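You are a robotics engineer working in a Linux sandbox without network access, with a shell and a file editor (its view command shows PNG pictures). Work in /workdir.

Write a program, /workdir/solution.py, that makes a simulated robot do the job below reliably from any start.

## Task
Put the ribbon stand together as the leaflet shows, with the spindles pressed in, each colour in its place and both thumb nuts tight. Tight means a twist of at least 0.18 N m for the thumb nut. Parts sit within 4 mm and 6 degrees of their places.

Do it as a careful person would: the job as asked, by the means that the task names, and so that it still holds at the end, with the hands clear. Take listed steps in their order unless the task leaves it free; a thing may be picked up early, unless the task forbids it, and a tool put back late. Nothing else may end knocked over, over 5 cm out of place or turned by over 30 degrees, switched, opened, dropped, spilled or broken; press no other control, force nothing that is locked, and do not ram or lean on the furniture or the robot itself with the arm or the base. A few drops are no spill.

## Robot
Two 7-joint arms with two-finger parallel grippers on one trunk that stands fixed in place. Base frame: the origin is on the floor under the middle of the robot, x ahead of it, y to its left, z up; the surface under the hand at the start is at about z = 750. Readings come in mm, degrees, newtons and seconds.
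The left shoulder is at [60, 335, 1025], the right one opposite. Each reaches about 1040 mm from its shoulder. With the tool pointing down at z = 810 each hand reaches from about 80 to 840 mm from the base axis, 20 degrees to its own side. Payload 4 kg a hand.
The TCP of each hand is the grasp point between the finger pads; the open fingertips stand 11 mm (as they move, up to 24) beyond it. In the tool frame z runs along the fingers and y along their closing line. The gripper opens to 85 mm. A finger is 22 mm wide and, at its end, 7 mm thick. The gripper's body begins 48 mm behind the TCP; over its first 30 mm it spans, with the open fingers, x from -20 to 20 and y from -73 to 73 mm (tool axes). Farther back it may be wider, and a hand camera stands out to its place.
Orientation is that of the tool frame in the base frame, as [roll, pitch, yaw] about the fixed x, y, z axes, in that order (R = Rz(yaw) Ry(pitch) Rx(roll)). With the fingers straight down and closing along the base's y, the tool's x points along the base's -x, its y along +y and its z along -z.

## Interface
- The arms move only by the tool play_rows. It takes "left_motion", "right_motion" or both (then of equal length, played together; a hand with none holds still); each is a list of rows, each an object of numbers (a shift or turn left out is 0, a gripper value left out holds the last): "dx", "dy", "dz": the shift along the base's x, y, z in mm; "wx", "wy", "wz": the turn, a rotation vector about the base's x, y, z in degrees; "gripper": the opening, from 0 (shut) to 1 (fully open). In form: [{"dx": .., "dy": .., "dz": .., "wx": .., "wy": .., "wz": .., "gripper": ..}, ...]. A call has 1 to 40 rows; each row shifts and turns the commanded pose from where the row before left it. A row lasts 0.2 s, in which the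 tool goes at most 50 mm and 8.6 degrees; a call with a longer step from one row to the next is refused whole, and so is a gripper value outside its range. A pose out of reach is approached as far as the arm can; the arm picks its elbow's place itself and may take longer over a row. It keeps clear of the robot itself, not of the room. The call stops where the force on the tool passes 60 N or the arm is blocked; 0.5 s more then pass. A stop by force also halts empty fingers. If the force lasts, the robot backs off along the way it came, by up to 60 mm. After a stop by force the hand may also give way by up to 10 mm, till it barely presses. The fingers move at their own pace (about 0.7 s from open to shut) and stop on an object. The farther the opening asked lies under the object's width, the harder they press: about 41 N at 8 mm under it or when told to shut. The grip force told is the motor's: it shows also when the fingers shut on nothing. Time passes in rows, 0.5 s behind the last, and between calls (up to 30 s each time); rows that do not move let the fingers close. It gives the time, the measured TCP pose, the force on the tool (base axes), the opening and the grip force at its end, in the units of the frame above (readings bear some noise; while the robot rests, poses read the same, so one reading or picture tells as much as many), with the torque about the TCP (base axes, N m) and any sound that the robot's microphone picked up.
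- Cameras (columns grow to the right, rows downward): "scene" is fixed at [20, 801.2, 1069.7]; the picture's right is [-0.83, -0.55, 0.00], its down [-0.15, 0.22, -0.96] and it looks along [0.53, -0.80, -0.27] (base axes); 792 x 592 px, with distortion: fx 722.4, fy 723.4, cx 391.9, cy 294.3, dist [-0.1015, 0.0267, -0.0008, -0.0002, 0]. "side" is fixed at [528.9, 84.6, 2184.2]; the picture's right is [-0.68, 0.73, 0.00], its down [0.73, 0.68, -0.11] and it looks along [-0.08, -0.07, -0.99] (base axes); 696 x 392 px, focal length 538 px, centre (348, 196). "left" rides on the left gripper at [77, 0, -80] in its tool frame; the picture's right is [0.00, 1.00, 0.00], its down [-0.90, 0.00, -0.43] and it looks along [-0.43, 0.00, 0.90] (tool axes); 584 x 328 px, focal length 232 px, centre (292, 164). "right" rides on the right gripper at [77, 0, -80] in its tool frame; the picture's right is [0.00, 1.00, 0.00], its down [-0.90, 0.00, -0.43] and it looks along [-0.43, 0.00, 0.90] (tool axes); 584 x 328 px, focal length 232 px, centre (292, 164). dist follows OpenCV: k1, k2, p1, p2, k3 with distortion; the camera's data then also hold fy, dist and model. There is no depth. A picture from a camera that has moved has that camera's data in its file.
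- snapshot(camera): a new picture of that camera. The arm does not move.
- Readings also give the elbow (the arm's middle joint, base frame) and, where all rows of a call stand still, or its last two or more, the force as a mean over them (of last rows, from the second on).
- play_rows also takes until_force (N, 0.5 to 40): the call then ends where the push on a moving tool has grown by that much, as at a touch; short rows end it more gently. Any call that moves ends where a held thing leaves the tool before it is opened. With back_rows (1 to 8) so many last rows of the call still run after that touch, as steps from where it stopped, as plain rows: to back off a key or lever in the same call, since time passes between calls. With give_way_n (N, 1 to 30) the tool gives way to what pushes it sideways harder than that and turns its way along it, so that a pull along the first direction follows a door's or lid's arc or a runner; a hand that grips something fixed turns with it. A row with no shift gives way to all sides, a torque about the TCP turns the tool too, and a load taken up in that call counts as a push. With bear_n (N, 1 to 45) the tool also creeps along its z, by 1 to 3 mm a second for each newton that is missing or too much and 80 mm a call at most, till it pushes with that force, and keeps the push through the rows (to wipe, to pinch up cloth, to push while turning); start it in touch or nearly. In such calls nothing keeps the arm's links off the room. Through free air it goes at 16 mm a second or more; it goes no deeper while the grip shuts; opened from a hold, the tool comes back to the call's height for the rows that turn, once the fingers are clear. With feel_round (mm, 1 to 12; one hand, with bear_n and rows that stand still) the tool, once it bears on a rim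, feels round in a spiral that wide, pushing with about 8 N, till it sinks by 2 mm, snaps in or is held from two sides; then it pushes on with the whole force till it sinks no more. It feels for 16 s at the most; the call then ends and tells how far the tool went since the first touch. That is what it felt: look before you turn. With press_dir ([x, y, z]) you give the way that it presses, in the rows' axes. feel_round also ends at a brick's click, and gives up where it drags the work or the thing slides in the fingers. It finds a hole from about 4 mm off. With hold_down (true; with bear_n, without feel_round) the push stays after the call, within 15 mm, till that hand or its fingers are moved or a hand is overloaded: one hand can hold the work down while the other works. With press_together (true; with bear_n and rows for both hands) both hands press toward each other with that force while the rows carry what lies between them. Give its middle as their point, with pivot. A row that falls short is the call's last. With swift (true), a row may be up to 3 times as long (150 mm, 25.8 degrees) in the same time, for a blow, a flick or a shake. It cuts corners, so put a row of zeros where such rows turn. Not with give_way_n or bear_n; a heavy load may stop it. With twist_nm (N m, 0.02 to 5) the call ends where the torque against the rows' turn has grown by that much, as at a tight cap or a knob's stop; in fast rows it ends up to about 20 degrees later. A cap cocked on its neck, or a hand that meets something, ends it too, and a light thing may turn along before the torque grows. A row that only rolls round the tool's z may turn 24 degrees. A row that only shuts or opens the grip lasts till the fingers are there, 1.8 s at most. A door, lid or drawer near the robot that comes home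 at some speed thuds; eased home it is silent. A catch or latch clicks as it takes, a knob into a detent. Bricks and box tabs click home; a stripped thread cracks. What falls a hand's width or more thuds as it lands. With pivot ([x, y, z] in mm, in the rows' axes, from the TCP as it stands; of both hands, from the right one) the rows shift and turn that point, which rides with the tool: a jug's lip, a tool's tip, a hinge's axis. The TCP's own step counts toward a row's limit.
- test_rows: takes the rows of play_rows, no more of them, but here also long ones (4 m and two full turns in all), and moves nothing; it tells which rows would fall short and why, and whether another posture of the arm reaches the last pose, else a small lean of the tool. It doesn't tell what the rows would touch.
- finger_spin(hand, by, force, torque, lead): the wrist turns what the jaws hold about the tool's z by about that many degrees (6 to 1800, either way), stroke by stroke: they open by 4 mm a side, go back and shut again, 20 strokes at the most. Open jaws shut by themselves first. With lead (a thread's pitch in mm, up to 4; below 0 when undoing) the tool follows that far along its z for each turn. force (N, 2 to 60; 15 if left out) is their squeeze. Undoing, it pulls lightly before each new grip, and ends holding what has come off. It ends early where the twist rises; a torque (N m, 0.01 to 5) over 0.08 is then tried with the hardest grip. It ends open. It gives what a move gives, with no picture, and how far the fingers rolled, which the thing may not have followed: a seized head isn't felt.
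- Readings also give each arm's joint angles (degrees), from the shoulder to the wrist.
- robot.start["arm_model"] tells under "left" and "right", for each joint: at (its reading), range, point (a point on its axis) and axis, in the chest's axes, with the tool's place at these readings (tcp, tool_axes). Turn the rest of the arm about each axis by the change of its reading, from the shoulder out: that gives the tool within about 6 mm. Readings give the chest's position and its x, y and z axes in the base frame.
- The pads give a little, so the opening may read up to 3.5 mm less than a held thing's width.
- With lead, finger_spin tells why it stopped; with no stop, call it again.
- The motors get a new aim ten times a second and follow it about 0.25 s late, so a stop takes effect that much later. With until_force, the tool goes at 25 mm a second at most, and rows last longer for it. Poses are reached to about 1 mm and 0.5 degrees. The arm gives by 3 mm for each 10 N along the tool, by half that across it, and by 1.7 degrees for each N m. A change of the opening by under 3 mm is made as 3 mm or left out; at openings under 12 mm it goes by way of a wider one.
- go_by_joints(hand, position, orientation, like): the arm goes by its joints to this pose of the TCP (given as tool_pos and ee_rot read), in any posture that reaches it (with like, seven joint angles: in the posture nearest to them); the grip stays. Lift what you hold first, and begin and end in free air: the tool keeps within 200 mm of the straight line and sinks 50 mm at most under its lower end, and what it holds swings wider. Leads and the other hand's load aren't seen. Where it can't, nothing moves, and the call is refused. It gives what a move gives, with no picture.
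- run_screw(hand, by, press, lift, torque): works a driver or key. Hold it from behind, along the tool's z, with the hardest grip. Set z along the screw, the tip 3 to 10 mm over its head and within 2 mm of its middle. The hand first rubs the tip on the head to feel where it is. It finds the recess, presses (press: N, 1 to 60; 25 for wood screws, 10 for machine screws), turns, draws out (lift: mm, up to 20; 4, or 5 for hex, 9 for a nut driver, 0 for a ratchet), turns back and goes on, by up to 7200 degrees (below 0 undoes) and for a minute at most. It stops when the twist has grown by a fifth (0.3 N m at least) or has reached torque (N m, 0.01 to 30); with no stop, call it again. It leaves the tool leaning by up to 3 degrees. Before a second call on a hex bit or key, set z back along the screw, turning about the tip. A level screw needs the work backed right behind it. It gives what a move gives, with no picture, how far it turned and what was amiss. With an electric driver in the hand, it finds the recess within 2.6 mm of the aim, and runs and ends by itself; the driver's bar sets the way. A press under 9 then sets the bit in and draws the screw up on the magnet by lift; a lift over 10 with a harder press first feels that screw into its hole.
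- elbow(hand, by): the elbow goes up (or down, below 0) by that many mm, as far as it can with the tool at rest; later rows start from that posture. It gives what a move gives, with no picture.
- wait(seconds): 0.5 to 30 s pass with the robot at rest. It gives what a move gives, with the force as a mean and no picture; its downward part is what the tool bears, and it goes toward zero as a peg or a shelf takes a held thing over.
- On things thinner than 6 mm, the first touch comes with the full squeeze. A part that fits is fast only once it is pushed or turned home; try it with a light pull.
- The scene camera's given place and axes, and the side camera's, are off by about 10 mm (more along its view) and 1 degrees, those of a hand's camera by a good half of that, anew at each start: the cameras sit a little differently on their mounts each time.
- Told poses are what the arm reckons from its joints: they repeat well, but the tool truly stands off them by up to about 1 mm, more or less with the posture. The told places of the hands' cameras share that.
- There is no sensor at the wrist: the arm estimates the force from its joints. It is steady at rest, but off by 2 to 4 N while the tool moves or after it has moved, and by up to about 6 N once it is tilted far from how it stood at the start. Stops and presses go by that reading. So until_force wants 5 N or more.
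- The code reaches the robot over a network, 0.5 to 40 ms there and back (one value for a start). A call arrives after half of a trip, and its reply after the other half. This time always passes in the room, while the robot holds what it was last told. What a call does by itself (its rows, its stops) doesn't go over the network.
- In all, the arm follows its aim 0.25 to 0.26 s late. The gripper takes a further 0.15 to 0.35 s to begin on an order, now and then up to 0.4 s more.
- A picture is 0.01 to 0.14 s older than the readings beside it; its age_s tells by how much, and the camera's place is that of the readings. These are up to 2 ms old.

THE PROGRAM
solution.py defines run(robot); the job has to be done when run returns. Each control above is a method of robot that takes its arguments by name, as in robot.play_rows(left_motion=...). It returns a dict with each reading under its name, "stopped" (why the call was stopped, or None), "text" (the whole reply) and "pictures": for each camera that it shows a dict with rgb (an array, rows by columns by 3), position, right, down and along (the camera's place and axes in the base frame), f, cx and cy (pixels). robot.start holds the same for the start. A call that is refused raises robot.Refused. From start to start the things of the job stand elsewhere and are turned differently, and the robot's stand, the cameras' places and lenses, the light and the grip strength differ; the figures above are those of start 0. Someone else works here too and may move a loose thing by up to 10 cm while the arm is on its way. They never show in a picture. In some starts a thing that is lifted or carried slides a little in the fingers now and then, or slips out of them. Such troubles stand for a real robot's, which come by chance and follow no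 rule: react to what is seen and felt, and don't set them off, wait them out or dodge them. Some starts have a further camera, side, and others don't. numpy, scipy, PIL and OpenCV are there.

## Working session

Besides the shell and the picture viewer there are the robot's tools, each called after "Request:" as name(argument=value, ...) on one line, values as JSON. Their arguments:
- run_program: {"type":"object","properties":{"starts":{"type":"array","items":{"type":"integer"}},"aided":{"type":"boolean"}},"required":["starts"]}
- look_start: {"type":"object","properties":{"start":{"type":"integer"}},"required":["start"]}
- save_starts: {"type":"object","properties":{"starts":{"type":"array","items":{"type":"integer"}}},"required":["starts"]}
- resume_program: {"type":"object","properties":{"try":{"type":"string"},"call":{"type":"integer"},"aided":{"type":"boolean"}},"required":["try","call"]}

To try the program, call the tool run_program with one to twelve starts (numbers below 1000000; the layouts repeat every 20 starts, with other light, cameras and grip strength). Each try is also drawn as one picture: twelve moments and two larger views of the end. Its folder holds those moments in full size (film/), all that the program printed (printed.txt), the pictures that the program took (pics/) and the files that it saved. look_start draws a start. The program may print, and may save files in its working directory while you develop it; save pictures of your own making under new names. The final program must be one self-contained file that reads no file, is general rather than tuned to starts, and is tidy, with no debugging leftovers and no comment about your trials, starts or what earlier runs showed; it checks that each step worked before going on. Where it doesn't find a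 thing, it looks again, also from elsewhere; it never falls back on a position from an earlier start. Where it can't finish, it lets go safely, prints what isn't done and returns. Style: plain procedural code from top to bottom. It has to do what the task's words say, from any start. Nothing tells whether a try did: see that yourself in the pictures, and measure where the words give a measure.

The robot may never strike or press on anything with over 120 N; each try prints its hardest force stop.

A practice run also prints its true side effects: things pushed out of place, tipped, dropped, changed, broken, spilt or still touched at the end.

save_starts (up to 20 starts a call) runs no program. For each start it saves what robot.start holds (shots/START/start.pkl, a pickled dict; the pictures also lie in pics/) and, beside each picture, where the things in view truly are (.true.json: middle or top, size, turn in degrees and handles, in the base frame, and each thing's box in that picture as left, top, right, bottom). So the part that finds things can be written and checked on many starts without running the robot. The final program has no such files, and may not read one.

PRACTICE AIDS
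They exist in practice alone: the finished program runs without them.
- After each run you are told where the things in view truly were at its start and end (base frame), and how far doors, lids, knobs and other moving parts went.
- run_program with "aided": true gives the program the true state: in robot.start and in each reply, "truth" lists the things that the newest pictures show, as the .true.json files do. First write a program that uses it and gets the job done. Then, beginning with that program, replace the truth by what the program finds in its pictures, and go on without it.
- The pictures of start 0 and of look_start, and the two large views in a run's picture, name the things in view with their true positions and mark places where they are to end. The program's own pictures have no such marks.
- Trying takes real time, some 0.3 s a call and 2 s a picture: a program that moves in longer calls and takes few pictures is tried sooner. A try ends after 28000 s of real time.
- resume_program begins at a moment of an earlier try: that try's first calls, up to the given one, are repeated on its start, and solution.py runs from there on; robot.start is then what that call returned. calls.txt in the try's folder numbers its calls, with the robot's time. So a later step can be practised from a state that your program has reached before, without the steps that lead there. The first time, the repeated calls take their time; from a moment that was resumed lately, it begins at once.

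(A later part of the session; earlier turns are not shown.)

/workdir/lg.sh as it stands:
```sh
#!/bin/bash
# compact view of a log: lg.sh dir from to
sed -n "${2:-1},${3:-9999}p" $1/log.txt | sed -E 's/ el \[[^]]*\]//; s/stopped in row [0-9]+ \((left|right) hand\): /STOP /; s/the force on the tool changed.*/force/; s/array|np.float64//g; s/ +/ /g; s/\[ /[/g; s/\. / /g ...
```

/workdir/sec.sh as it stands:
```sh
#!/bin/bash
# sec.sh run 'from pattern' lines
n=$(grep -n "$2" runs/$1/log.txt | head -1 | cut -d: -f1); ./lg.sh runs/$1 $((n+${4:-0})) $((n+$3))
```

Request:
run_program(starts=[160,161,162,163,164,165,166,167,168,169,170,174])

```text
start 160: the program ran to its end; ended at 1016 s after 415 calls; force stops 0; side effects: none; picture: runs/026_start160/film.png
truly, at the start (base frame, mm): ribbon stand base middle [515.0, 0.0, 818.0], turned -90.0 degrees; white ribbon spool middle [462.0, 359.0, 775.0], turned -90.0 degrees; red ribbon spool middle [380.0, -403.0, 764.0], turned -90.0 degrees; pink ribbon spool middle [380.0, 403.0, 764.0], turned -90.0 degrees; yellow ribbon spool middle [484.0, -402.0, 768.0], turned 109.0 degrees; green ribbon spool middle [380.0, 227.0, 768.0], turned -90.0 degrees; purple ribbon spool middle [380.0, -227.0, 768.0], turned -90.0 degrees; black ribbon spool middle [380.0, 315.0, 764.0], turned -90.0 degrees; orange ribbon spool middle [462.0, -271.0, 764.0], turned -90.0 degrees; blue ribbon spool middle [380.0, -315.0, 764.0], turned -90.0 degrees; brown ribbon spool middle [462.0, 271.0, 764.0], turned -90.0 degrees; ribbon guide middle [538.0, -315.0, 774.0], turned -90.0 degrees; top bar middle [362.0, -10.0, 756.0], turned -92.0 degrees; spindle middle [530.0, 405.0, 813.0], turned -90.0 degrees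; spindle middle [530.0, 350.0, 813.0], turned -90.0 degrees; spindle middle [530.0, 295.0, 813.0], turned -90.0 degrees
truly, at the end (base frame, mm): ribbon stand base middle [515.0, 0.0, 818.0], turned -90.0 degrees; white ribbon spool middle [534.0, 82.0, 795.0], turned -114.0 degrees; red ribbon spool middle [533.0, 82.0, 827.0], turned -60.0 degrees; pink ribbon spool middle [533.0, 81.0, 848.0], turned -115.0 degrees; yellow ribbon spool middle [533.0, -1.0, 788.0], turned 124.0 degrees; green ribbon spool middle [534.0, 0.0, 816.0], turned -91.0 degrees; purple ribbon spool middle [533.0, 0.0, 844.0], turned -89.0 degrees; black ribbon spool middle [534.0, -82.0, 785.0], turned -86.0 degrees; orange ribbon spool middle [533.0, -82.0, 806.0], turned -80.0 degrees; blue ribbon spool middle [533.0, -82.0, 827.0], turned -73.0 degrees; brown ribbon spool middle [534.0, -82.0, 848.0], turned -90.0 degrees; ribbon guide middle [474.0, -1.0, 791.0], turned -90.0 degrees; top bar middle [534.0, -1.0, 871.0], turned -90.0 degrees; spindle middle [533.0, -82.0, 817.0], turned -100.0 degrees; spindle middle [533.0, 0.0, 817.0], turned -87.0 degrees; spindle middle [533.0, 82.0, 817.0], turned -97.0 degrees
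The ribbon stand is put together.
clock 1015.8 pictures 91

start 161: the program ran to its end; ended at 1049 s after 423 calls; force stops 0; side effects: none; picture: runs/026_start161/film.png
truly, at the start (base frame, mm): ribbon stand base middle [562.0, 48.0, 818.0], turned -164.0 degrees; white ribbon spool middle [462.0, 409.0, 775.0], turned -90.0 degrees; red ribbon spool middle [375.0, -345.0, 764.0], turned -90.0 degrees; pink ribbon spool middle [380.0, 453.0, 764.0], turned -90.0 degrees; yellow ribbon spool middle [457.0, -300.0, 768.0], turned -90.0 degrees; green ribbon spool middle [380.0, 277.0, 768.0], turned -90.0 degrees; purple ribbon spool middle [374.0, -169.0, 768.0], turned -90.0 degrees; black ribbon spool middle [380.0, 365.0, 764.0], turned -90.0 degrees; orange ribbon spool middle [456.0, -212.0, 764.0], turned -90.0 degrees; blue ribbon spool middle [375.0, -257.0, 764.0], turned -90.0 degrees; brown ribbon spool middle [462.0, 321.0, 764.0], turned -90.0 degrees; ribbon guide middle [533.0, -256.0, 774.0], turned -90.0 degrees; top bar middle [375.0, 50.0, 756.0], turned -90.0 degrees; spindle middle [530.0, 455.0, 813.0], turned -90.0 degrees; spindle middle [530.0, 400.0, 813.0], turned -90.0 degrees; spindle middle [530.0, 345.0, 813.0], turned -90.0 degrees
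truly, at the end (base frame, mm): ribbon stand base middle [562.0, 47.0, 818.0], turned -164.0 degrees; white ribbon spool middle [646.0, 53.0, 795.0], turned -93.0 degrees; red ribbon spool middle [645.0, 54.0, 827.0], turned -86.0 degrees; pink ribbon spool middle [646.0, 54.0, 848.0], turned -96.0 degrees; yellow ribbon spool middle [567.0, 30.0, 788.0], turned -88.0 degrees; green ribbon spool middle [567.0, 30.0, 816.0], turned -94.0 degrees; purple ribbon spool middle [566.0, 30.0, 844.0], turned -89.0 degrees; black ribbon spool middle [489.0, 7.0, 785.0], turned -86.0 degrees; orange ribbon spool middle [488.0, 7.0, 806.0], turned -92.0 degrees; blue ribbon spool middle [488.0, 7.0, 827.0], turned -89.0 degrees; brown ribbon spool middle [488.0, 6.0, 848.0], turned -94.0 degrees; ribbon guide middle [550.0, 87.0, 791.0], turned -164.0 degrees; top bar middle [566.0, 30.0, 871.0], turned 17.0 degrees; spindle middle [646.0, 53.0, 817.0], turned -87.0 degrees; spindle middle [567.0, 30.0, 817.0], turned -89.0 degrees; spindle middle [488.0, 7.0, 817.0], turned -89.0 degrees
The ribbon stand is put together.
clock 1048.5 pictures 91

start 162: the program ran to its end; ended at 987 s after 407 calls; force stops 0; side effects: none; picture: runs/026_start162/film.png
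truly, at the start (base frame, mm): ribbon stand base middle [515.0, 50.0, 818.0], turned -90.0 degrees; white ribbon spool middle [473.0, 464.0, 775.0], turned 175.0 degrees; red ribbon spool middle [379.0, -343.0, 764.0], turned -90.0 degrees; pink ribbon spool middle [380.0, 453.0, 764.0], turned -90.0 degrees; yellow ribbon spool middle [461.0, -299.0, 768.0], turned -90.0 degrees; green ribbon spool middle [380.0, 277.0, 768.0], turned -90.0 degrees; purple ribbon spool middle [379.0, -167.0, 768.0], turned -90.0 degrees; black ribbon spool middle [380.0, 365.0, 764.0], turned -90.0 degrees; orange ribbon spool middle [461.0, -211.0, 764.0], turned -90.0 degrees; blue ribbon spool middle [379.0, -255.0, 764.0], turned -90.0 degrees; brown ribbon spool middle [462.0, 321.0, 764.0], turned -90.0 degrees; ribbon guide middle [537.0, -255.0, 774.0], turned -90.0 degrees; top bar middle [364.0, 60.0, 756.0], turned -84.0 degrees; spindle middle [530.0, 455.0, 813.0], turned -90.0 degrees; spindle middle [530.0, 400.0, 813.0], turned -90.0 degrees; spindle middle [530.0, 345.0, 813.0], turned -90.0 degrees
truly, at the end (base frame, mm): ribbon stand base middle [515.0, 50.0, 818.0], turned -90.0 degrees; white ribbon spool middle [533.0, 133.0, 795.0], turned 136.0 degrees; red ribbon spool middle [532.0, 132.0, 827.0], turned -68.0 degrees; pink ribbon spool middle [532.0, 132.0, 848.0], turned -122.0 degrees; yellow ribbon spool middle [532.0, 50.0, 788.0], turned -87.0 degrees; green ribbon spool middle [532.0, 51.0, 816.0], turned -95.0 degrees; purple ribbon spool middle [532.0, 50.0, 844.0], turned -87.0 degrees; black ribbon spool middle [533.0, -32.0, 785.0], turned -118.0 degrees; orange ribbon spool middle [532.0, -32.0, 806.0], turned -84.0 degrees; blue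 ribbon spool middle [532.0, -32.0, 827.0], turned -87.0 degrees; brown ribbon spool middle [533.0, -32.0, 848.0], turned -101.0 degrees; ribbon guide middle [472.0, 49.0, 791.0], turned -90.0 degrees; top bar middle [532.0, 49.0, 871.0], turned -90.0 degrees; spindle middle [533.0, 50.0, 817.0], turned -87.0 degrees; spindle middle [533.0, -32.0, 817.0], turned -104.0 degrees; spindle middle [533.0, 132.0, 817.0], turned -98.0 degrees
The ribbon stand is put together.
clock 987.3 pictures 89

start 163: the program ran to its end; ended at 1022 s after 421 calls; force stops 0; side effects: none; picture: runs/026_start163/film.png
truly, at the start (base frame, mm): ribbon stand base middle [565.0, 0.0, 818.0], turned -90.0 degrees; white ribbon spool middle [532.0, 396.0, 775.0], turned 93.0 degrees; red ribbon spool middle [420.0, -397.0, 764.0], turned -93.0 degrees; pink ribbon spool middle [435.0, 401.0, 764.0], turned -90.0 degrees; yellow ribbon spool middle [519.0, -376.0, 768.0], turned 62.0 degrees; green ribbon spool middle [434.0, 225.0, 768.0], turned -90.0 degrees; purple ribbon spool middle [428.0, -221.0, 768.0], turned -93.0 degrees; black ribbon spool middle [434.0, 313.0, 764.0], turned -90.0 degrees; orange ribbon spool middle [508.0, -269.0, 764.0], turned -93.0 degrees; blue ribbon spool middle [424.0, -309.0, 764.0], turned -93.0 degrees; brown ribbon spool middle [516.0, 269.0, 764.0], turned -90.0 degrees; ribbon guide middle [582.0, -316.0, 774.0], turned -93.0 degrees; top bar middle [410.0, 15.0, 756.0], turned -88.0 degrees; spindle middle [585.0, 402.0, 813.0], turned -90.0 degrees; spindle middle [585.0, 347.0, 813.0], turned -90.0 degrees; spindle middle [584.0, 292.0, 813.0], turned -90.0 degrees
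truly, at the end (base frame, mm): ribbon stand base middle [565.0, 0.0, 818.0], turned -90.0 degrees; white ribbon spool middle [582.0, 83.0, 795.0], turned 67.0 degrees; red ribbon spool middle [582.0, 81.0, 827.0], turned -60.0 degrees; pink ribbon spool middle [582.0, 82.0, 848.0], turned -110.0 degrees; yellow ribbon spool middle [582.0, 0.0, 788.0], turned 60.0 degrees; green ribbon spool middle [582.0, 0.0, 816.0], turned -91.0 degrees; purple ribbon spool middle [582.0, 0.0, 844.0], turned -93.0 degrees; black ribbon spool middle [583.0, -81.0, 785.0], turned -120.0 degrees; orange ribbon spool middle [582.0, -82.0, 806.0], turned -85.0 degrees; blue ribbon spool middle [582.0, -82.0, 827.0], turned -79.0 degrees; brown ribbon spool middle [582.0, -82.0, 848.0], turned -97.0 degrees; ribbon guide middle [523.0, -1.0, 791.0], turned -90.0 degrees; top bar middle [582.0, 1.0, 871.0], turned -90.0 degrees; spindle middle [583.0, -82.0, 817.0], turned -96.0 degrees; spindle middle [583.0, 0.0, 817.0], turned -92.0 degrees; spindle middle [583.0, 82.0, 817.0], turned -94.0 degrees
The ribbon stand is put together.
clock 1021.8 pictures 91

start 164: the program ran to its end; ended at 973 s after 400 calls; force stops 0; side effects: none; picture: runs/026_start164/film.png
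truly, at the start (base frame, mm): ribbon stand base middle [542.0, 127.0, 818.0], turned 1.0 degrees; white ribbon spool middle [419.0, 556.0, 775.0], turned 64.0 degrees; red ribbon spool middle [330.0, -253.0, 764.0], turned -90.0 degrees; pink ribbon spool middle [339.0, 559.0, 764.0], turned -92.0 degrees; yellow ribbon spool middle [430.0, -249.0, 768.0], turned -45.0 degrees; green ribbon spool middle [332.0, 383.0, 768.0], turned -92.0 degrees; purple ribbon spool middle [330.0, -77.0, 768.0], turned -90.0 degrees; black ribbon spool middle [336.0, 471.0, 764.0], turned -92.0 degrees; orange ribbon spool middle [412.0, -121.0, 764.0], turned -90.0 degrees; blue ribbon spool middle [330.0, -165.0, 764.0], turned -90.0 degrees; brown ribbon spool middle [416.0, 424.0, 764.0], turned -92.0 degrees; ribbon guide middle [488.0, -165.0, 774.0], turned -90.0 degrees; top bar middle [321.0, 138.0, 756.0], turned -84.0 degrees; spindle middle [489.0, 555.0, 813.0], turned -92.0 degrees; spindle middle [487.0, 501.0, 813.0], turned -92.0 degrees; spindle middle [485.0, 446.0, 813.0], turned -92.0 degrees
truly, at the end (base frame, mm): ribbon stand base middle [541.0, 127.0, 818.0], turned 1.0 degrees; white ribbon spool middle [459.0, 144.0, 795.0], turned 62.0 degrees; red ribbon spool middle [459.0, 144.0, 827.0], turned -88.0 degrees; pink ribbon spool middle [458.0, 144.0, 848.0], turned -95.0 degrees; yellow ribbon spool middle [541.0, 145.0, 788.0], turned -48.0 degrees; green ribbon spool middle [541.0, 145.0, 816.0], turned -92.0 degrees; purple ribbon spool middle [540.0, 146.0, 844.0], turned -87.0 degrees; black ribbon spool middle [622.0, 146.0, 785.0], turned -104.0 degrees; orange ribbon spool middle [623.0, 147.0, 806.0], turned -87.0 degrees; blue ribbon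 spool middle [623.0, 147.0, 827.0], turned -87.0 degrees; brown ribbon spool middle [622.0, 147.0, 848.0], turned -93.0 degrees; ribbon guide middle [542.0, 85.0, 791.0], turned 1.0 degrees; top bar middle [542.0, 146.0, 871.0], turned 1.0 degrees; spindle middle [541.0, 145.0, 817.0], turned -113.0 degrees; spindle middle [623.0, 146.0, 817.0], turned -91.0 degrees; spindle middle [459.0, 144.0, 817.0], turned -92.0 degrees
The ribbon stand is put together.
clock 973.0 pictures 89

start 165: the program ran to its end; ended at 809 s after 471 calls; force stops 0; side effects: none; picture: runs/026_start165/film.png
truly, at the start (base frame, mm): ribbon stand base middle [515.0, 0.0, 818.0], turned -90.0 degrees; white ribbon spool middle [468.0, 364.0, 775.0], turned -90.0 degrees; red ribbon spool middle [380.0, -403.0, 764.0], turned -90.0 degrees; pink ribbon spool middle [386.0, 408.0, 764.0], turned -90.0 degrees; yellow ribbon spool middle [454.0, -372.0, 768.0], turned 100.0 degrees; green ribbon spool middle [386.0, 232.0, 768.0], turned -90.0 degrees; purple ribbon spool middle [380.0, -227.0, 768.0], turned -90.0 degrees; black ribbon spool middle [386.0, 320.0, 764.0], turned -90.0 degrees; orange ribbon spool middle [462.0, -271.0, 764.0], turned -90.0 degrees; blue ribbon spool middle [380.0, -315.0, 764.0], turned -90.0 degrees; brown ribbon spool middle [468.0, 276.0, 764.0], turned -90.0 degrees; ribbon guide middle [538.0, -315.0, 774.0], turned -90.0 degrees; top bar middle [362.0, -16.0, 756.0], turned -94.0 degrees; spindle middle [536.0, 410.0, 813.0], turned -90.0 degrees; spindle middle [536.0, 355.0, 813.0], turned -90.0 degrees; spindle middle [536.0, 300.0, 813.0], turned -90.0 degrees
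truly, at the end (base frame, mm): ribbon stand base middle [515.0, 0.0, 818.0], turned -90.0 degrees; white ribbon spool middle [534.0, 82.0, 795.0], turned -114.0 degrees; red ribbon spool middle [533.0, 81.0, 827.0], turned -60.0 degrees; pink ribbon spool middle [534.0, 82.0, 848.0], turned -115.0 degrees; yellow ribbon spool middle [533.0, 0.0, 788.0], turned 99.0 degrees; green ribbon spool middle [533.0, -1.0, 816.0], turned -88.0 degrees; purple ribbon spool middle [533.0, -1.0, 844.0], turned -85.0 degrees; black ribbon spool middle [533.0, -82.0, 785.0], turned -104.0 degrees; orange ribbon spool middle [533.0, -82.0, 806.0], turned -81.0 degrees; blue ribbon spool middle [533.0, -83.0, 827.0], turned -74.0 degrees; brown ribbon spool middle [533.0, -82.0, 848.0], turned -91.0 degrees; ribbon guide middle [473.0, -1.0, 798.0], turned -89.0 degrees; top bar middle [362.0, -16.0, 756.0], turned -94.0 degrees; spindle middle [533.0, -82.0, 817.0], turned -89.0 degrees; spindle middle [533.0, 0.0, 817.0], turned -87.0 degrees; spindle middle [533.0, 82.0, 817.0], turned -92.0 degrees
Not done: guide, bar, nut 1, nut 2
clock 809.1 pictures 140

start 166: the program ran to its end; ended at 1010 s after 407 calls; force stops 0; side effects: none; picture: runs/026_start166/film.png
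truly, at the start (base frame, mm): ribbon stand base middle [665.0, 50.0, 818.0], turned -90.0 degrees; white ribbon spool middle [617.0, 453.0, 775.0], turned -113.0 degrees; red ribbon spool middle [530.0, -353.0, 764.0], turned -90.0 degrees; pink ribbon spool middle [521.0, 454.0, 764.0], turned -36.0 degrees; yellow ribbon spool middle [602.0, -318.0, 768.0], turned 8.0 degrees; green ribbon spool middle [530.0, 277.0, 768.0], turned -90.0 degrees; purple ribbon spool middle [530.0, -177.0, 768.0], turned -90.0 degrees; black ribbon spool middle [530.0, 365.0, 764.0], turned -90.0 degrees; orange ribbon spool middle [612.0, -221.0, 764.0], turned -90.0 degrees; blue ribbon spool middle [530.0, -265.0, 764.0], turned -90.0 degrees; brown ribbon spool middle [612.0, 321.0, 764.0], turned -90.0 degrees; ribbon guide middle [688.0, -265.0, 774.0], turned -90.0 degrees; top bar middle [523.0, 56.0, 756.0], turned -88.0 degrees; spindle middle [680.0, 455.0, 813.0], turned -90.0 degrees; spindle middle [680.0, 400.0, 813.0], turned -90.0 degrees; spindle middle [680.0, 345.0, 813.0], turned -90.0 degrees
truly, at the end (base frame, mm): ribbon stand base middle [665.0, 50.0, 818.0], turned -90.0 degrees; white ribbon spool middle [683.0, 132.0, 795.0], turned -149.0 degrees; red ribbon spool middle [683.0, 131.0, 827.0], turned -83.0 degrees; pink ribbon spool middle [682.0, 132.0, 848.0], turned -60.0 degrees; yellow ribbon spool middle [683.0, 50.0, 788.0], turned 6.0 degrees; green ribbon spool middle [682.0, 50.0, 816.0], turned -92.0 degrees; purple ribbon spool middle [683.0, 49.0, 844.0], turned -91.0 degrees; black ribbon spool middle [682.0, -32.0, 785.0], turned -108.0 degrees; orange ribbon spool middle [682.0, -33.0, 806.0], turned -69.0 degrees; blue ribbon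 spool middle [682.0, -33.0, 827.0], turned -77.0 degrees; brown ribbon spool middle [682.0, -32.0, 848.0], turned -95.0 degrees; ribbon guide middle [623.0, 50.0, 791.0], turned -90.0 degrees; top bar middle [683.0, 49.0, 871.0], turned -90.0 degrees; spindle middle [683.0, -32.0, 817.0], turned -100.0 degrees; spindle middle [683.0, 132.0, 817.0], turned -90.0 degrees; spindle middle [683.0, 50.0, 817.0], turned -91.0 degrees
The ribbon stand is put together.
clock 1010.1 pictures 89

start 167: the program ran to its end; ended at 1004 s after 413 calls; force stops 0; side effects: none; picture: runs/026_start167/film.png
truly, at the start (base frame, mm): ribbon stand base middle [615.0, 0.0, 818.0], turned -90.0 degrees; white ribbon spool middle [562.0, 359.0, 775.0], turned -90.0 degrees; red ribbon spool middle [472.0, -400.0, 764.0], turned -90.0 degrees; pink ribbon spool middle [480.0, 403.0, 764.0], turned -90.0 degrees; yellow ribbon spool middle [554.0, -356.0, 768.0], turned -90.0 degrees; green ribbon spool middle [480.0, 227.0, 768.0], turned -90.0 degrees; purple ribbon spool middle [473.0, -224.0, 768.0], turned -90.0 degrees; black ribbon spool middle [480.0, 315.0, 764.0], turned -90.0 degrees; orange ribbon spool middle [554.0, -268.0, 764.0], turned -90.0 degrees; blue ribbon spool middle [472.0, -312.0, 764.0], turned -90.0 degrees; brown ribbon spool middle [562.0, 271.0, 764.0], turned -90.0 degrees; ribbon guide middle [630.0, -313.0, 774.0], turned -90.0 degrees; top bar middle [483.0, -12.0, 756.0], turned -91.0 degrees; spindle middle [630.0, 405.0, 813.0], turned -90.0 degrees; spindle middle [630.0, 350.0, 813.0], turned -90.0 degrees; spindle middle [630.0, 295.0, 813.0], turned -90.0 degrees
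truly, at the end (base frame, mm): ribbon stand base middle [615.0, 0.0, 818.0], turned -90.0 degrees; white ribbon spool middle [632.0, 82.0, 795.0], turned -109.0 degrees; red ribbon spool middle [632.0, 81.0, 827.0], turned -70.0 degrees; pink ribbon spool middle [632.0, 82.0, 848.0], turned -106.0 degrees; yellow ribbon spool middle [632.0, 0.0, 788.0], turned -88.0 degrees; green ribbon spool middle [633.0, 0.0, 816.0], turned -90.0 degrees; purple ribbon spool middle [632.0, -1.0, 844.0], turned -91.0 degrees; black ribbon spool middle [632.0, -82.0, 785.0], turned -98.0 degrees; orange ribbon spool middle [633.0, -83.0, 806.0], turned -87.0 degrees; blue ribbon spool middle [633.0, -83.0, 827.0], turned -78.0 degrees; brown ribbon spool middle [632.0, -83.0, 848.0], turned -95.0 degrees; ribbon guide middle [573.0, -1.0, 791.0], turned -90.0 degrees; top bar middle [632.0, -1.0, 871.0], turned -90.0 degrees; spindle middle [633.0, -82.0, 817.0], turned -94.0 degrees; spindle middle [633.0, 82.0, 817.0], turned -99.0 degrees; spindle middle [633.0, 0.0, 817.0], turned -92.0 degrees
The ribbon stand is put together.
clock 1004.0 pictures 91

start 168: the program ran to its end; ended at 1014 s after 407 calls; force stops 0; side effects: none; picture: runs/026_start168/film.png
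truly, at the start (base frame, mm): ribbon stand base middle [615.0, 100.0, 818.0], turned -90.0 degrees; white ribbon spool middle [562.0, 459.0, 775.0], turned -90.0 degrees; red ribbon spool middle [480.0, -303.0, 764.0], turned -90.0 degrees; pink ribbon spool middle [480.0, 503.0, 764.0], turned -90.0 degrees; yellow ribbon spool middle [570.0, -280.0, 768.0], turned -35.0 degrees; green ribbon spool middle [480.0, 327.0, 768.0], turned -90.0 degrees; purple ribbon spool middle [480.0, -127.0, 768.0], turned -90.0 degrees; black ribbon spool middle [480.0, 415.0, 764.0], turned -90.0 degrees; orange ribbon spool middle [562.0, -171.0, 764.0], turned -90.0 degrees; blue ribbon spool middle [480.0, -215.0, 764.0], turned -90.0 degrees; brown ribbon spool middle [562.0, 371.0, 764.0], turned -90.0 degrees; ribbon guide middle [638.0, -215.0, 774.0], turned -90.0 degrees; top bar middle [466.0, 83.0, 756.0], turned -86.0 degrees; spindle middle [630.0, 505.0, 813.0], turned -90.0 degrees; spindle middle [630.0, 450.0, 813.0], turned -90.0 degrees; spindle middle [630.0, 395.0, 813.0], turned -90.0 degrees
truly, at the end (base frame, mm): ribbon stand base middle [615.0, 100.0, 818.0], turned -90.0 degrees; white ribbon spool middle [633.0, 183.0, 795.0], turned -128.0 degrees; red ribbon spool middle [633.0, 181.0, 827.0], turned -84.0 degrees; pink ribbon spool middle [633.0, 182.0, 848.0], turned -87.0 degrees; yellow ribbon spool middle [632.0, 99.0, 788.0], turned -38.0 degrees; green ribbon spool middle [633.0, 101.0, 816.0], turned -96.0 degrees; purple ribbon spool middle [633.0, 100.0, 844.0], turned -89.0 degrees; black ribbon spool middle [633.0, 18.0, 785.0], turned -114.0 degrees; orange ribbon spool middle [633.0, 17.0, 806.0], turned -86.0 degrees; blue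 ribbon spool middle [633.0, 17.0, 827.0], turned -90.0 degrees; brown ribbon spool middle [633.0, 18.0, 848.0], turned -107.0 degrees; ribbon guide middle [573.0, 99.0, 791.0], turned -90.0 degrees; top bar middle [633.0, 100.0, 871.0], turned -90.0 degrees; spindle middle [633.0, 18.0, 817.0], turned -103.0 degrees; spindle middle [633.0, 100.0, 817.0], turned -91.0 degrees; spindle middle [633.0, 182.0, 817.0], turned -95.0 degrees
The ribbon stand is put together.
clock 1013.9 pictures 89

start 169: the program ran to its end; ended at 1012 s after 410 calls; force stops 0; side effects: none; picture: runs/026_start169/film.png
truly, at the start (base frame, mm): ribbon stand base middle [565.0, 100.0, 818.0], turned -90.0 degrees; white ribbon spool middle [512.0, 459.0, 775.0], turned -90.0 degrees; red ribbon spool middle [430.0, -303.0, 764.0], turned -90.0 degrees; pink ribbon spool middle [430.0, 503.0, 764.0], turned -90.0 degrees; yellow ribbon spool middle [512.0, -259.0, 768.0], turned -90.0 degrees; green ribbon spool middle [430.0, 327.0, 768.0], turned -90.0 degrees; purple ribbon spool middle [430.0, -127.0, 768.0], turned -90.0 degrees; black ribbon spool middle [430.0, 415.0, 764.0], turned -90.0 degrees; orange ribbon spool middle [512.0, -171.0, 764.0], turned -90.0 degrees; blue ribbon spool middle [430.0, -215.0, 764.0], turned -90.0 degrees; brown ribbon spool middle [512.0, 371.0, 764.0], turned -90.0 degrees; ribbon guide middle [588.0, -215.0, 774.0], turned -90.0 degrees; top bar middle [425.0, 100.0, 756.0], turned -90.0 degrees; spindle middle [580.0, 505.0, 813.0], turned -90.0 degrees; spindle middle [580.0, 450.0, 813.0], turned -90.0 degrees; spindle middle [580.0, 395.0, 813.0], turned -90.0 degrees
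truly, at the end (base frame, mm): ribbon stand base middle [565.0, 100.0, 818.0], turned -90.0 degrees; white ribbon spool middle [583.0, 181.0, 795.0], turned -123.0 degrees; red ribbon spool middle [583.0, 182.0, 827.0], turned -90.0 degrees; pink ribbon spool middle [582.0, 182.0, 848.0], turned -120.0 degrees; yellow ribbon spool middle [582.0, 99.0, 788.0], turned -91.0 degrees; green ribbon spool middle [582.0, 100.0, 816.0], turned -97.0 degrees; purple ribbon spool middle [583.0, 100.0, 844.0], turned -86.0 degrees; black ribbon spool middle [583.0, 17.0, 785.0], turned -119.0 degrees; orange ribbon spool middle [582.0, 17.0, 806.0], turned -85.0 degrees; blue ribbon spool middle [583.0, 17.0, 827.0], turned -90.0 degrees; brown ribbon spool middle [583.0, 18.0, 848.0], turned -110.0 degrees; ribbon guide middle [523.0, 100.0, 791.0], turned -90.0 degrees; top bar middle [582.0, 100.0, 871.0], turned -90.0 degrees; spindle middle [583.0, 18.0, 817.0], turned -118.0 degrees; spindle middle [583.0, 100.0, 817.0], turned -87.0 degrees; spindle middle [583.0, 182.0, 817.0], turned -89.0 degrees
The ribbon stand is put together.
clock 1012.3 pictures 89

start 170: the program ran to its end; ended at 1008 s after 413 calls; force stops 0; side effects: none; picture: runs/026_start170/film.png
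truly, at the start (base frame, mm): ribbon stand base middle [615.0, 100.0, 818.0], turned -90.0 degrees; white ribbon spool middle [562.0, 459.0, 775.0], turned -90.0 degrees; red ribbon spool middle [473.0, -309.0, 764.0], turned -92.0 degrees; pink ribbon spool middle [480.0, 503.0, 764.0], turned -90.0 degrees; yellow ribbon spool middle [556.0, -267.0, 768.0], turned -92.0 degrees; green ribbon spool middle [480.0, 327.0, 768.0], turned -90.0 degrees; purple ribbon spool middle [478.0, -133.0, 768.0], turned -92.0 degrees; black ribbon spool middle [480.0, 415.0, 764.0], turned -90.0 degrees; orange ribbon spool middle [559.0, -179.0, 764.0], turned -92.0 degrees; blue ribbon spool middle [476.0, -221.0, 764.0], turned -92.0 degrees; brown ribbon spool middle [562.0, 371.0, 764.0], turned -90.0 degrees; ribbon guide middle [634.0, -226.0, 774.0], turned -92.0 degrees; top bar middle [457.0, 109.0, 756.0], turned -92.0 degrees; spindle middle [630.0, 505.0, 813.0], turned -90.0 degrees; spindle middle [630.0, 450.0, 813.0], turned -90.0 degrees; spindle middle [630.0, 395.0, 813.0], turned -90.0 degrees
truly, at the end (base frame, mm): ribbon stand base middle [615.0, 100.0, 818.0], turned -90.0 degrees; white ribbon spool middle [632.0, 183.0, 795.0], turned -128.0 degrees; red ribbon spool middle [632.0, 181.0, 827.0], turned -86.0 degrees; pink ribbon spool middle [632.0, 181.0, 848.0], turned -87.0 degrees; yellow ribbon spool middle [632.0, 100.0, 788.0], turned -89.0 degrees; green ribbon spool middle [632.0, 100.0, 816.0], turned -95.0 degrees; purple ribbon spool middle [632.0, 100.0, 844.0], turned -90.0 degrees; black ribbon spool middle [632.0, 19.0, 785.0], turned -114.0 degrees; orange ribbon spool middle [632.0, 17.0, 806.0], turned -87.0 degrees;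 blue ribbon spool middle [632.0, 17.0, 827.0], turned -91.0 degrees; brown ribbon spool middle [632.0, 18.0, 848.0], turned -107.0 degrees; ribbon guide middle [572.0, 99.0, 791.0], turned -90.0 degrees; top bar middle [632.0, 100.0, 871.0], turned -90.0 degrees; spindle middle [633.0, 18.0, 817.0], turned -104.0 degrees; spindle middle [633.0, 100.0, 817.0], turned -91.0 degrees; spindle middle [633.0, 182.0, 817.0], turned -95.0 degrees
The ribbon stand is put together.
clock 1007.9 pictures 91

start 174: the program ran to its end; ended at 1026 s after 409 calls; force stops 0; side effects: none; picture: runs/026_start174/film.png
truly, at the start (base frame, mm): ribbon stand base middle [665.0, 50.0, 818.0], turned -90.0 degrees; white ribbon spool middle [625.0, 455.0, 775.0], turned -174.0 degrees; red ribbon spool middle [530.0, -353.0, 764.0], turned -90.0 degrees; pink ribbon spool middle [537.0, 449.0, 764.0], turned -89.0 degrees; yellow ribbon spool middle [635.0, -331.0, 768.0], turned -2.0 degrees; green ribbon spool middle [540.0, 273.0, 768.0], turned -89.0 degrees; purple ribbon spool middle [530.0, -177.0, 768.0], turned -90.0 degrees; black ribbon spool middle [538.0, 361.0, 764.0], turned -89.0 degrees; orange ribbon spool middle [612.0, -221.0, 764.0], turned -90.0 degrees; blue ribbon spool middle [530.0, -265.0, 764.0], turned -90.0 degrees; brown ribbon spool middle [621.0, 318.0, 764.0], turned -89.0 degrees; ribbon guide middle [688.0, -265.0, 774.0], turned -90.0 degrees; top bar middle [511.0, 36.0, 756.0], turned -90.0 degrees; spindle middle [687.0, 453.0, 813.0], turned -89.0 degrees; spindle middle [688.0, 398.0, 813.0], turned -89.0 degrees; spindle middle [689.0, 343.0, 813.0], turned -89.0 degrees
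truly, at the end (base frame, mm): ribbon stand base middle [665.0, 50.0, 818.0], turned -90.0 degrees; white ribbon spool middle [684.0, 132.0, 795.0], turned 155.0 degrees; red ribbon spool middle [684.0, 132.0, 827.0], turned -83.0 degrees; pink ribbon spool middle [684.0, 131.0, 848.0], turned -113.0 degrees; yellow ribbon spool middle [684.0, 49.0, 788.0], turned -3.0 degrees; green ribbon spool middle [684.0, 49.0, 816.0], turned -90.0 degrees; purple ribbon spool middle [684.0, 50.0, 844.0], turned -91.0 degrees; black ribbon spool middle [684.0, -32.0, 785.0], turned -106.0 degrees; orange ribbon spool middle [683.0, -33.0, 806.0], turned -69.0 degrees; blue ribbon spool middle [684.0, -32.0, 827.0], turned -73.0 degrees; brown ribbon spool middle [684.0, -32.0, 848.0], turned -94.0 degrees; ribbon guide middle [623.0, 49.0, 791.0], turned -90.0 degrees; top bar middle [684.0, 49.0, 871.0], turned -90.0 degrees; spindle middle [683.0, -32.0, 817.0], turned -98.0 degrees; spindle middle [683.0, 50.0, 817.0], turned -87.0 degrees; spindle middle [683.0, 132.0, 817.0], turned -92.0 degrees
The ribbon stand is put together.
clock 1026.4 pictures 89
```

```bash
cd /workdir && grep -n "PLAN guide" runs/026_start165/log.txt | cut -c1-60 && W=230 ./sec.sh 026_start165 'PLAN guide' 110
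```

```text
443:  499.1 PLAN guide {'hand': 'right', 'offset': -41, 'lea
560:  671.6 PLAN guide {'hand': 'left', 'offset': -41, 'lean
 499.1 PLAN guide {'hand': 'right', 'offset': -41, 'lean': 0, 'room': 16, 'take': ([537.3, -356.2, 807.2, 89.9, 0 , 0 ]), 'rise': (0.0), 'cost': (6.163697491714746), 'goal': None, 'leave': ([472.5, -40.5, 823.7, 89.9, 0 , 0 ]), 'd
 503.2 move l [400 430 944 45 0 0.] err [-0.7 -0.8 0.2 0.1 -0.2 0 ] F [1.1, -2.0, 2.5] o 85.1 
 507.5 move r [537.8 -312.5 934 89.9 0 0 ] err [0 0.1 0 -0.2 -0 -0.1] F [0.9, -0.4, -0.8] o 44.5 
 507.5 look 70 r take
 507.5 spot guide True [537.4 -315 754 ] q0.64 q0.64 n275 
 508.7 move r [537.4 -356 929 90 0 0 ] err [0.2 -0.3 0.2 -0.4 0.1 -0.1] F [0.1, 0.9, -0.7] o 24.4 
 510.4 move r [537.4 -356 836 90 0 0 ] err [0.4 -0 0.2 0.2 -0 0 ] F [-0.4, 1.8, -0.8] o 24.4 
 510.4 look 71 r take
 510.4 spot guide True [537.6 -314.6 754 ] q0.71 q0.71 n170 
 511.4 move r [537.6 -355.6 830 90 0 0 ] err [0.1 -0.2 -0.1 0.2 -0 0 ] F [-1.2, 0.7, 0.3] o 24.4 
 513.2 move r [537.6 -355.6 807.2 90 0 0 ] err [-0.2 -0.6 0.1 0.2 -0 0 ] F [0.2, -0.3, -1.5] o 24.4 8 
 514.3 fingers r 0 -> 8.1 Tz -0.08 
 515.6 move r [537.6 -355.6 829.2 90 0 0 ] err [0.3 0.2 0.4 -0.3 -0.1 0 ] F [1.3, -0.4, -1.7] o 8.1 
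 515.6 TAKE guide held
 517.6 move r [537.7 -355.5 972.4 89.9 -0 0 ] err [-0.4 -0.1 -0 -0.2 -0.1 0 ] F [-2.2, -0.5, -2.0] o 8.1 
 520.9 move r [472.6 -41.1 952.3 89.9 0 0.1] err [0.5 -0.3 -0.2 0.2 0.2 0.1] F [-1.1, 0.3, -0.7] o 8.1 
 520.9 look 72 r line_up
 520.9 stand True [514.7 -1 750 ] -0.04 q0.72 n479 
 523.2 move r [472.8 -38.6 874.3 90 0 0.1] err [0.5 -0.5 -0.8 0 -0.2 -0.1] F [-0.5, 1.7, -2.7] o 8.1 
 524.9 move r [472.8 -38.6 849.3 90 0 0.1] err [-0.5 -0.3 0.1 0 -0.2 -0.1] F [-0.7, 0.4, 0.6] o 8.1 9 
 524.9 look 73 r line_up
 524.9 stand True [514 -0.7 750 ] 0.22 q0.50 n260 
 526.2 move r [472.2 -38.5 849.3 90.2 0 0.1] err [0.6 -0.2 -0.2 -0.2 0.2 0.1] F [-0.5, 0.5, 0.8] o 8.1 
 527.3 move r [472.2 -38.5 841.3 90.2 0 0.1] err [0.5 -0.2 0.3 -0.2 0.2 0.1] F [0.3, 0.5, -1.9] o 8.1 9 
 528.6 move r [472.2 -38.5 829.3 90.2 0 0.1] err [0.1 0.2 1.2 0.1 0.5 -0.1] F [0.9, -0.2, 1.1] o 8.1 7 
 530.4 move r [472.3 -48.4 829.8 90.3 0.2 0.1] err [-0.7 4.6 0.3 0.5 0.5 -0.2] F [0.7, 6.7, -2.2] o 8.1 9 
 531.7 fingers r 16 -> 16.0 Tz -0.03 
 533.4 move r [472.3 -48.4 929 90.3 0.2 0.1] err [-0.1 -0.4 -0.2 0 -0.1 -0.1] F [-0.3, -0.6, -0.4] o 16.0 
 533.4 PLACE guide placed True
 535.2 move r [357.7 -1.3 944 90.3 0.2 0 ] err [0 -0.2 -0.8 -0.2 -0.3 -0.1] F [-0.9, 0.6, -0.3] o 85.1 
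 535.2 look 74 r look_round
 535.2 stand True [514.5 -0.9 750 ] 0.04 q0.64 n533 
 537.7 move r [415.1 56.2 944 45.3 0.2 0 ] err [-0.1 0.1 0.4 0.1 0 -0.2] F [0.2, 0.1, -1.0] o 85.1 
 537.7 look 75 r look_round
 537.7 stand True [514.3 -1 750 ] -0.07 q0.64 n646 
 540.3 move r [472.5 -0.7 944 0.3 0.2 0 ] err [0.1 -0.2 0.4 0 -0.2 0.3] F [-0.1, -1.9, -1.0] o 85.1 
 540.3 look 76 r look_round
 540.3 stand True [514.6 -0.4 750 ] -0.12 q0.64 n773 
 540.3 SEATED guide False lost q0.46 n816 
 540.3 SEARCH guide
 542.4 move r [426 -86.2 950 -6 15 0 ] err [0.2 0.6 -0.3 0 -0.2 0.2] F [-0.9, -2.6, -0.2] o 85.1 
 542.4 look 77 r look_round
 544.4 move r [444.7 92.8 950 -6 15 0 ] err [0.1 -0.4 -0.3 -0 -0.2 0.1] F [0.3, -0.1, -1.4] o 85.1 
 544.4 look 78 r look_round
 547.8 move r [379.5 -28.2 950 84 15 0 ] err [0.2 -0.2 -0.1 0.2 0.3 0.1] F [0.7, 1.4, 0.9] o 85.1 
 547.8 look 79 r look_round
 549.7 move r [558.5 -46.9 950 84 15 0 ] err [0.3 -0.6 -0.8 0.1 0.2 0 ] F [-2.7, -0.7, -0.1] o 85.1 
 549.7 look 80 r look_round
 549.7 fallen guide []
 558.9 move r [400 -430 944 -45 0 0.] err [0.6 0.4 1.2 0.1 -0 0 ] F [-1.1, 0.4, -0.7] o 85.1 
 562.2 move l [494.6 275.2 950 -48.8 15 0 ] err [0.1 0 -0.4 -0.1 -0 0 ] F [-0.5, 0.4, 1.0] o 85.1 
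 562.2 look 81 l look_round
 564.2 move l [630.1 393.7 950 -48.8 15 0 ] err [-0.3 -0.4 -0.5 0 -0 0 ] F [1.6, -0.3, 0.2] o 85.1 
 564.2 look 82 l look_round
 567.5 move l [498.5 337.1 950 41.2 15 0 ] err [-0.2 0.3 0.6 0.1 0.1 0.1] F [1.2, -1.2, 0.1] o 85.1 
 567.5 look 83 l look_round
 569.5 move l [617 201.6 950 41.2 15 0 ] err [-0.8 -0.4 0.2 0.1 0.1 -0.1] F [1.1, -0.5, 1.8] o 85.1 
 569.5 look 84 l look_round
 569.5 fallen guide []
 578.3 move l [400 430 944 45 0 0.] err [-0.3 0.3 0 -0 -0.3 0.1] F [1.5, -0.1, 1.3] o 85.1 
 580.0 move r [506.6 -326.8 950 -39.2 15 0 ] err [0.6 1 0.6 0.1 0.1 -0.4] F [-0.3, -1.7, -1.5] o 85.1 
 580.0 look 85 r look_round
 582.0 move r [620.2 -187.2 950 -39.2 15 0 ] err [0.6 0.8 0 -0.1 -0.1 -0.1] F [1.0, 0.9, -0.6] o 85.1 
 582.0 look 86 r look_round
 585.4 move r [499.4 -252.8 950 50.8 15 0 ] err [0.2 -0.4 0.4 0.1 0.1 -0.2] F [-0.9, 0.4, -1.6] o 85.1 
 585.4 look 87 r look_round
 587.4 move r [639 -366.5 950 50.8 15 0 ] err [0 -0.8 0 0.1 -0.1 0 ] F [-0.8, 0.0, -1.3] o 85.1 
 587.4 look 88 r look_round
 587.4 fallen guide []
 596.2 move r [536 -80.1 950 -12.9 15 0 ] err [-0.7 -0.1 0.7 -0.3 0.1 0.2] F [-0.5, 0.7, 0.4] o 85.1 
 596.2 look 89 r look_round
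 598.2 move r [576.1 95.4 950 -12.9 15 0 ] err [0.1 -0.8 -0.6 -0.3 -0.3 -0.1] F [-1.8, -1.9, 0.2] o 85.1 
 598.2 look 90 r look_round
 601.5 move r [496.8 -17 950 77.1 15 0 ] err [0.4 0.5 -0.1 -0 -0.1 0.1] F [-1.1, -0.3, -1.6] o 85.1 
 601.5 look 91 r look_round
 603.5 move r [672.3 -57 950 77.1 15 0 ] err [-0.1 -0.1 -0.5 -0 -0.1 0.1] F [1.2, 1.7, 0.4] o 85.1 
 603.5 look 92 r look_round
 603.5 fallen guide []
 614.6 move r [400 -430 944 -45 0 0.] err [0 0.4 -0.8 -0.1 -0 0 ] F [1.2, 0.3, -1.1] o 85.1 
 618.1 move l [421.1 279.2 950 -50.3 15 0 ] err [-0.5 0.2 -0.2 0.1 -0.1 -0.1] F [0.9, 0.9, 1.4] o 85.1 
 618.1 look 93 l look_round
 619.9 move l [482.5 392.7 950 -50.3 15 0 ] err [-0.6 0.2 -0.4 0.1 -0.1 -0.1] F [0.1, -0.5, 0.4] o 85.1 
 619.9 look 94 l look_round
 623.3 move l [425.3 323.9 950 39.7 15 0 ] err [0.3 0.8 0 -0.1 0.1 -0.2] F [-0.7, -1.3, 3.5] o 85.1 
 623.3 look 95 l look_round
 625.0 move l [464.5 201 950 39.7 15 0 ] err [0 0.5 -0.3 -0.2 0.1 -0.2] F [-0.1, 0.9, 1.9] o 85.1 
 625.0 look 96 l look_round
 625.0 fallen guide []
 633.4 move l [400 430 944 45 0 0.] err [0.6 0.3 0.2 -0.3 -0 -0 ] F [-0.1, 0.5, -0.5] o 85.1 
 634.9 move r [426.5 -314.8 950 -36.9 15 0 ] err [0.2 -0.2 0.2 0.1 0.2 0 ] F [0.1, 0.2, -3.0] o 85.1 
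 634.9 look 97 r look_round
 636.7 move r [466.5 -186.2 950 -36.9 15 0 ] err [0.3 -0.1 -0.8 0.1 -0.1 0 ] F [0.0, -0.1, -0.4] o 85.1 
 636.7 look 98 r look_round
 640.1 move r [417.5 -252.4 950 53.1 15 0 ] err [0.2 0.5 0 0.1 0 -0.2] F [-1.8, 2.2, -0.7] o 85.1 
 640.1 look 99 r look_round
 641.8 move r [492.4 -364.6 950 53.1 15 0 ] err [0.4 -0.1 -0.6 0 0 -0.2] F [-1.2, -0.3, 1.0] o 85.1 
 641.8 look 100 r look_round
 641.8 fallen guide []
 649.9 move r [399.2 -88 950 -3.8 15 0 ] err [-0.4 0.1 -0.4 0.1 0.2 -0.1] F [-1.1, -0.4, -1.3] o 85.1 
 649.9 look 101 r look_round
 651.9 move r [411.3 91.6 950 -3.8 15 0 ] err [-0.3 0 -0.6 0.2 -0.2 0.2] F [-1.2, -1.0, -0.3] o 85.1 
 651.9 look 102 r look_round
 655.3 move r [350.6 -31.8 950 86.2 15 0 ] err [0.1 -0 0 -0.1 -0.1 -0.2] F [-0.2, 0.0, -0.1] o 85.1 
 655.3 look 103 r look_round
 657.2 move r [530.2 -43.8 950 86.2 15 0 ] err [0.4 -0.1 -0.3 -0.1 -0.1 -0.2] F [-1.1, -0.4, -0.5] o 85.1 
 657.2 look 104 r look_round
 657.2 fallen guide []
 666.5 move r [356.2 -31.3 944 86.1 15 0 ] err [0.4 -0.2 -0.2 -0.1 -0.1 0.2] F [-1.2, -0.9, -1.1] o 85.1 
 666.5 look 105 r look_round
 666.5 stand True [514.4 -1 750 ] -0.16 q0.65 n590 
 669.1 move r [393.7 30.3 944 41.1 15 0 ] err [0.5 0.6 0.1 0.2 -0.1 0.2] F [-1.0, -1.6, 0.1] o 85.1 
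```

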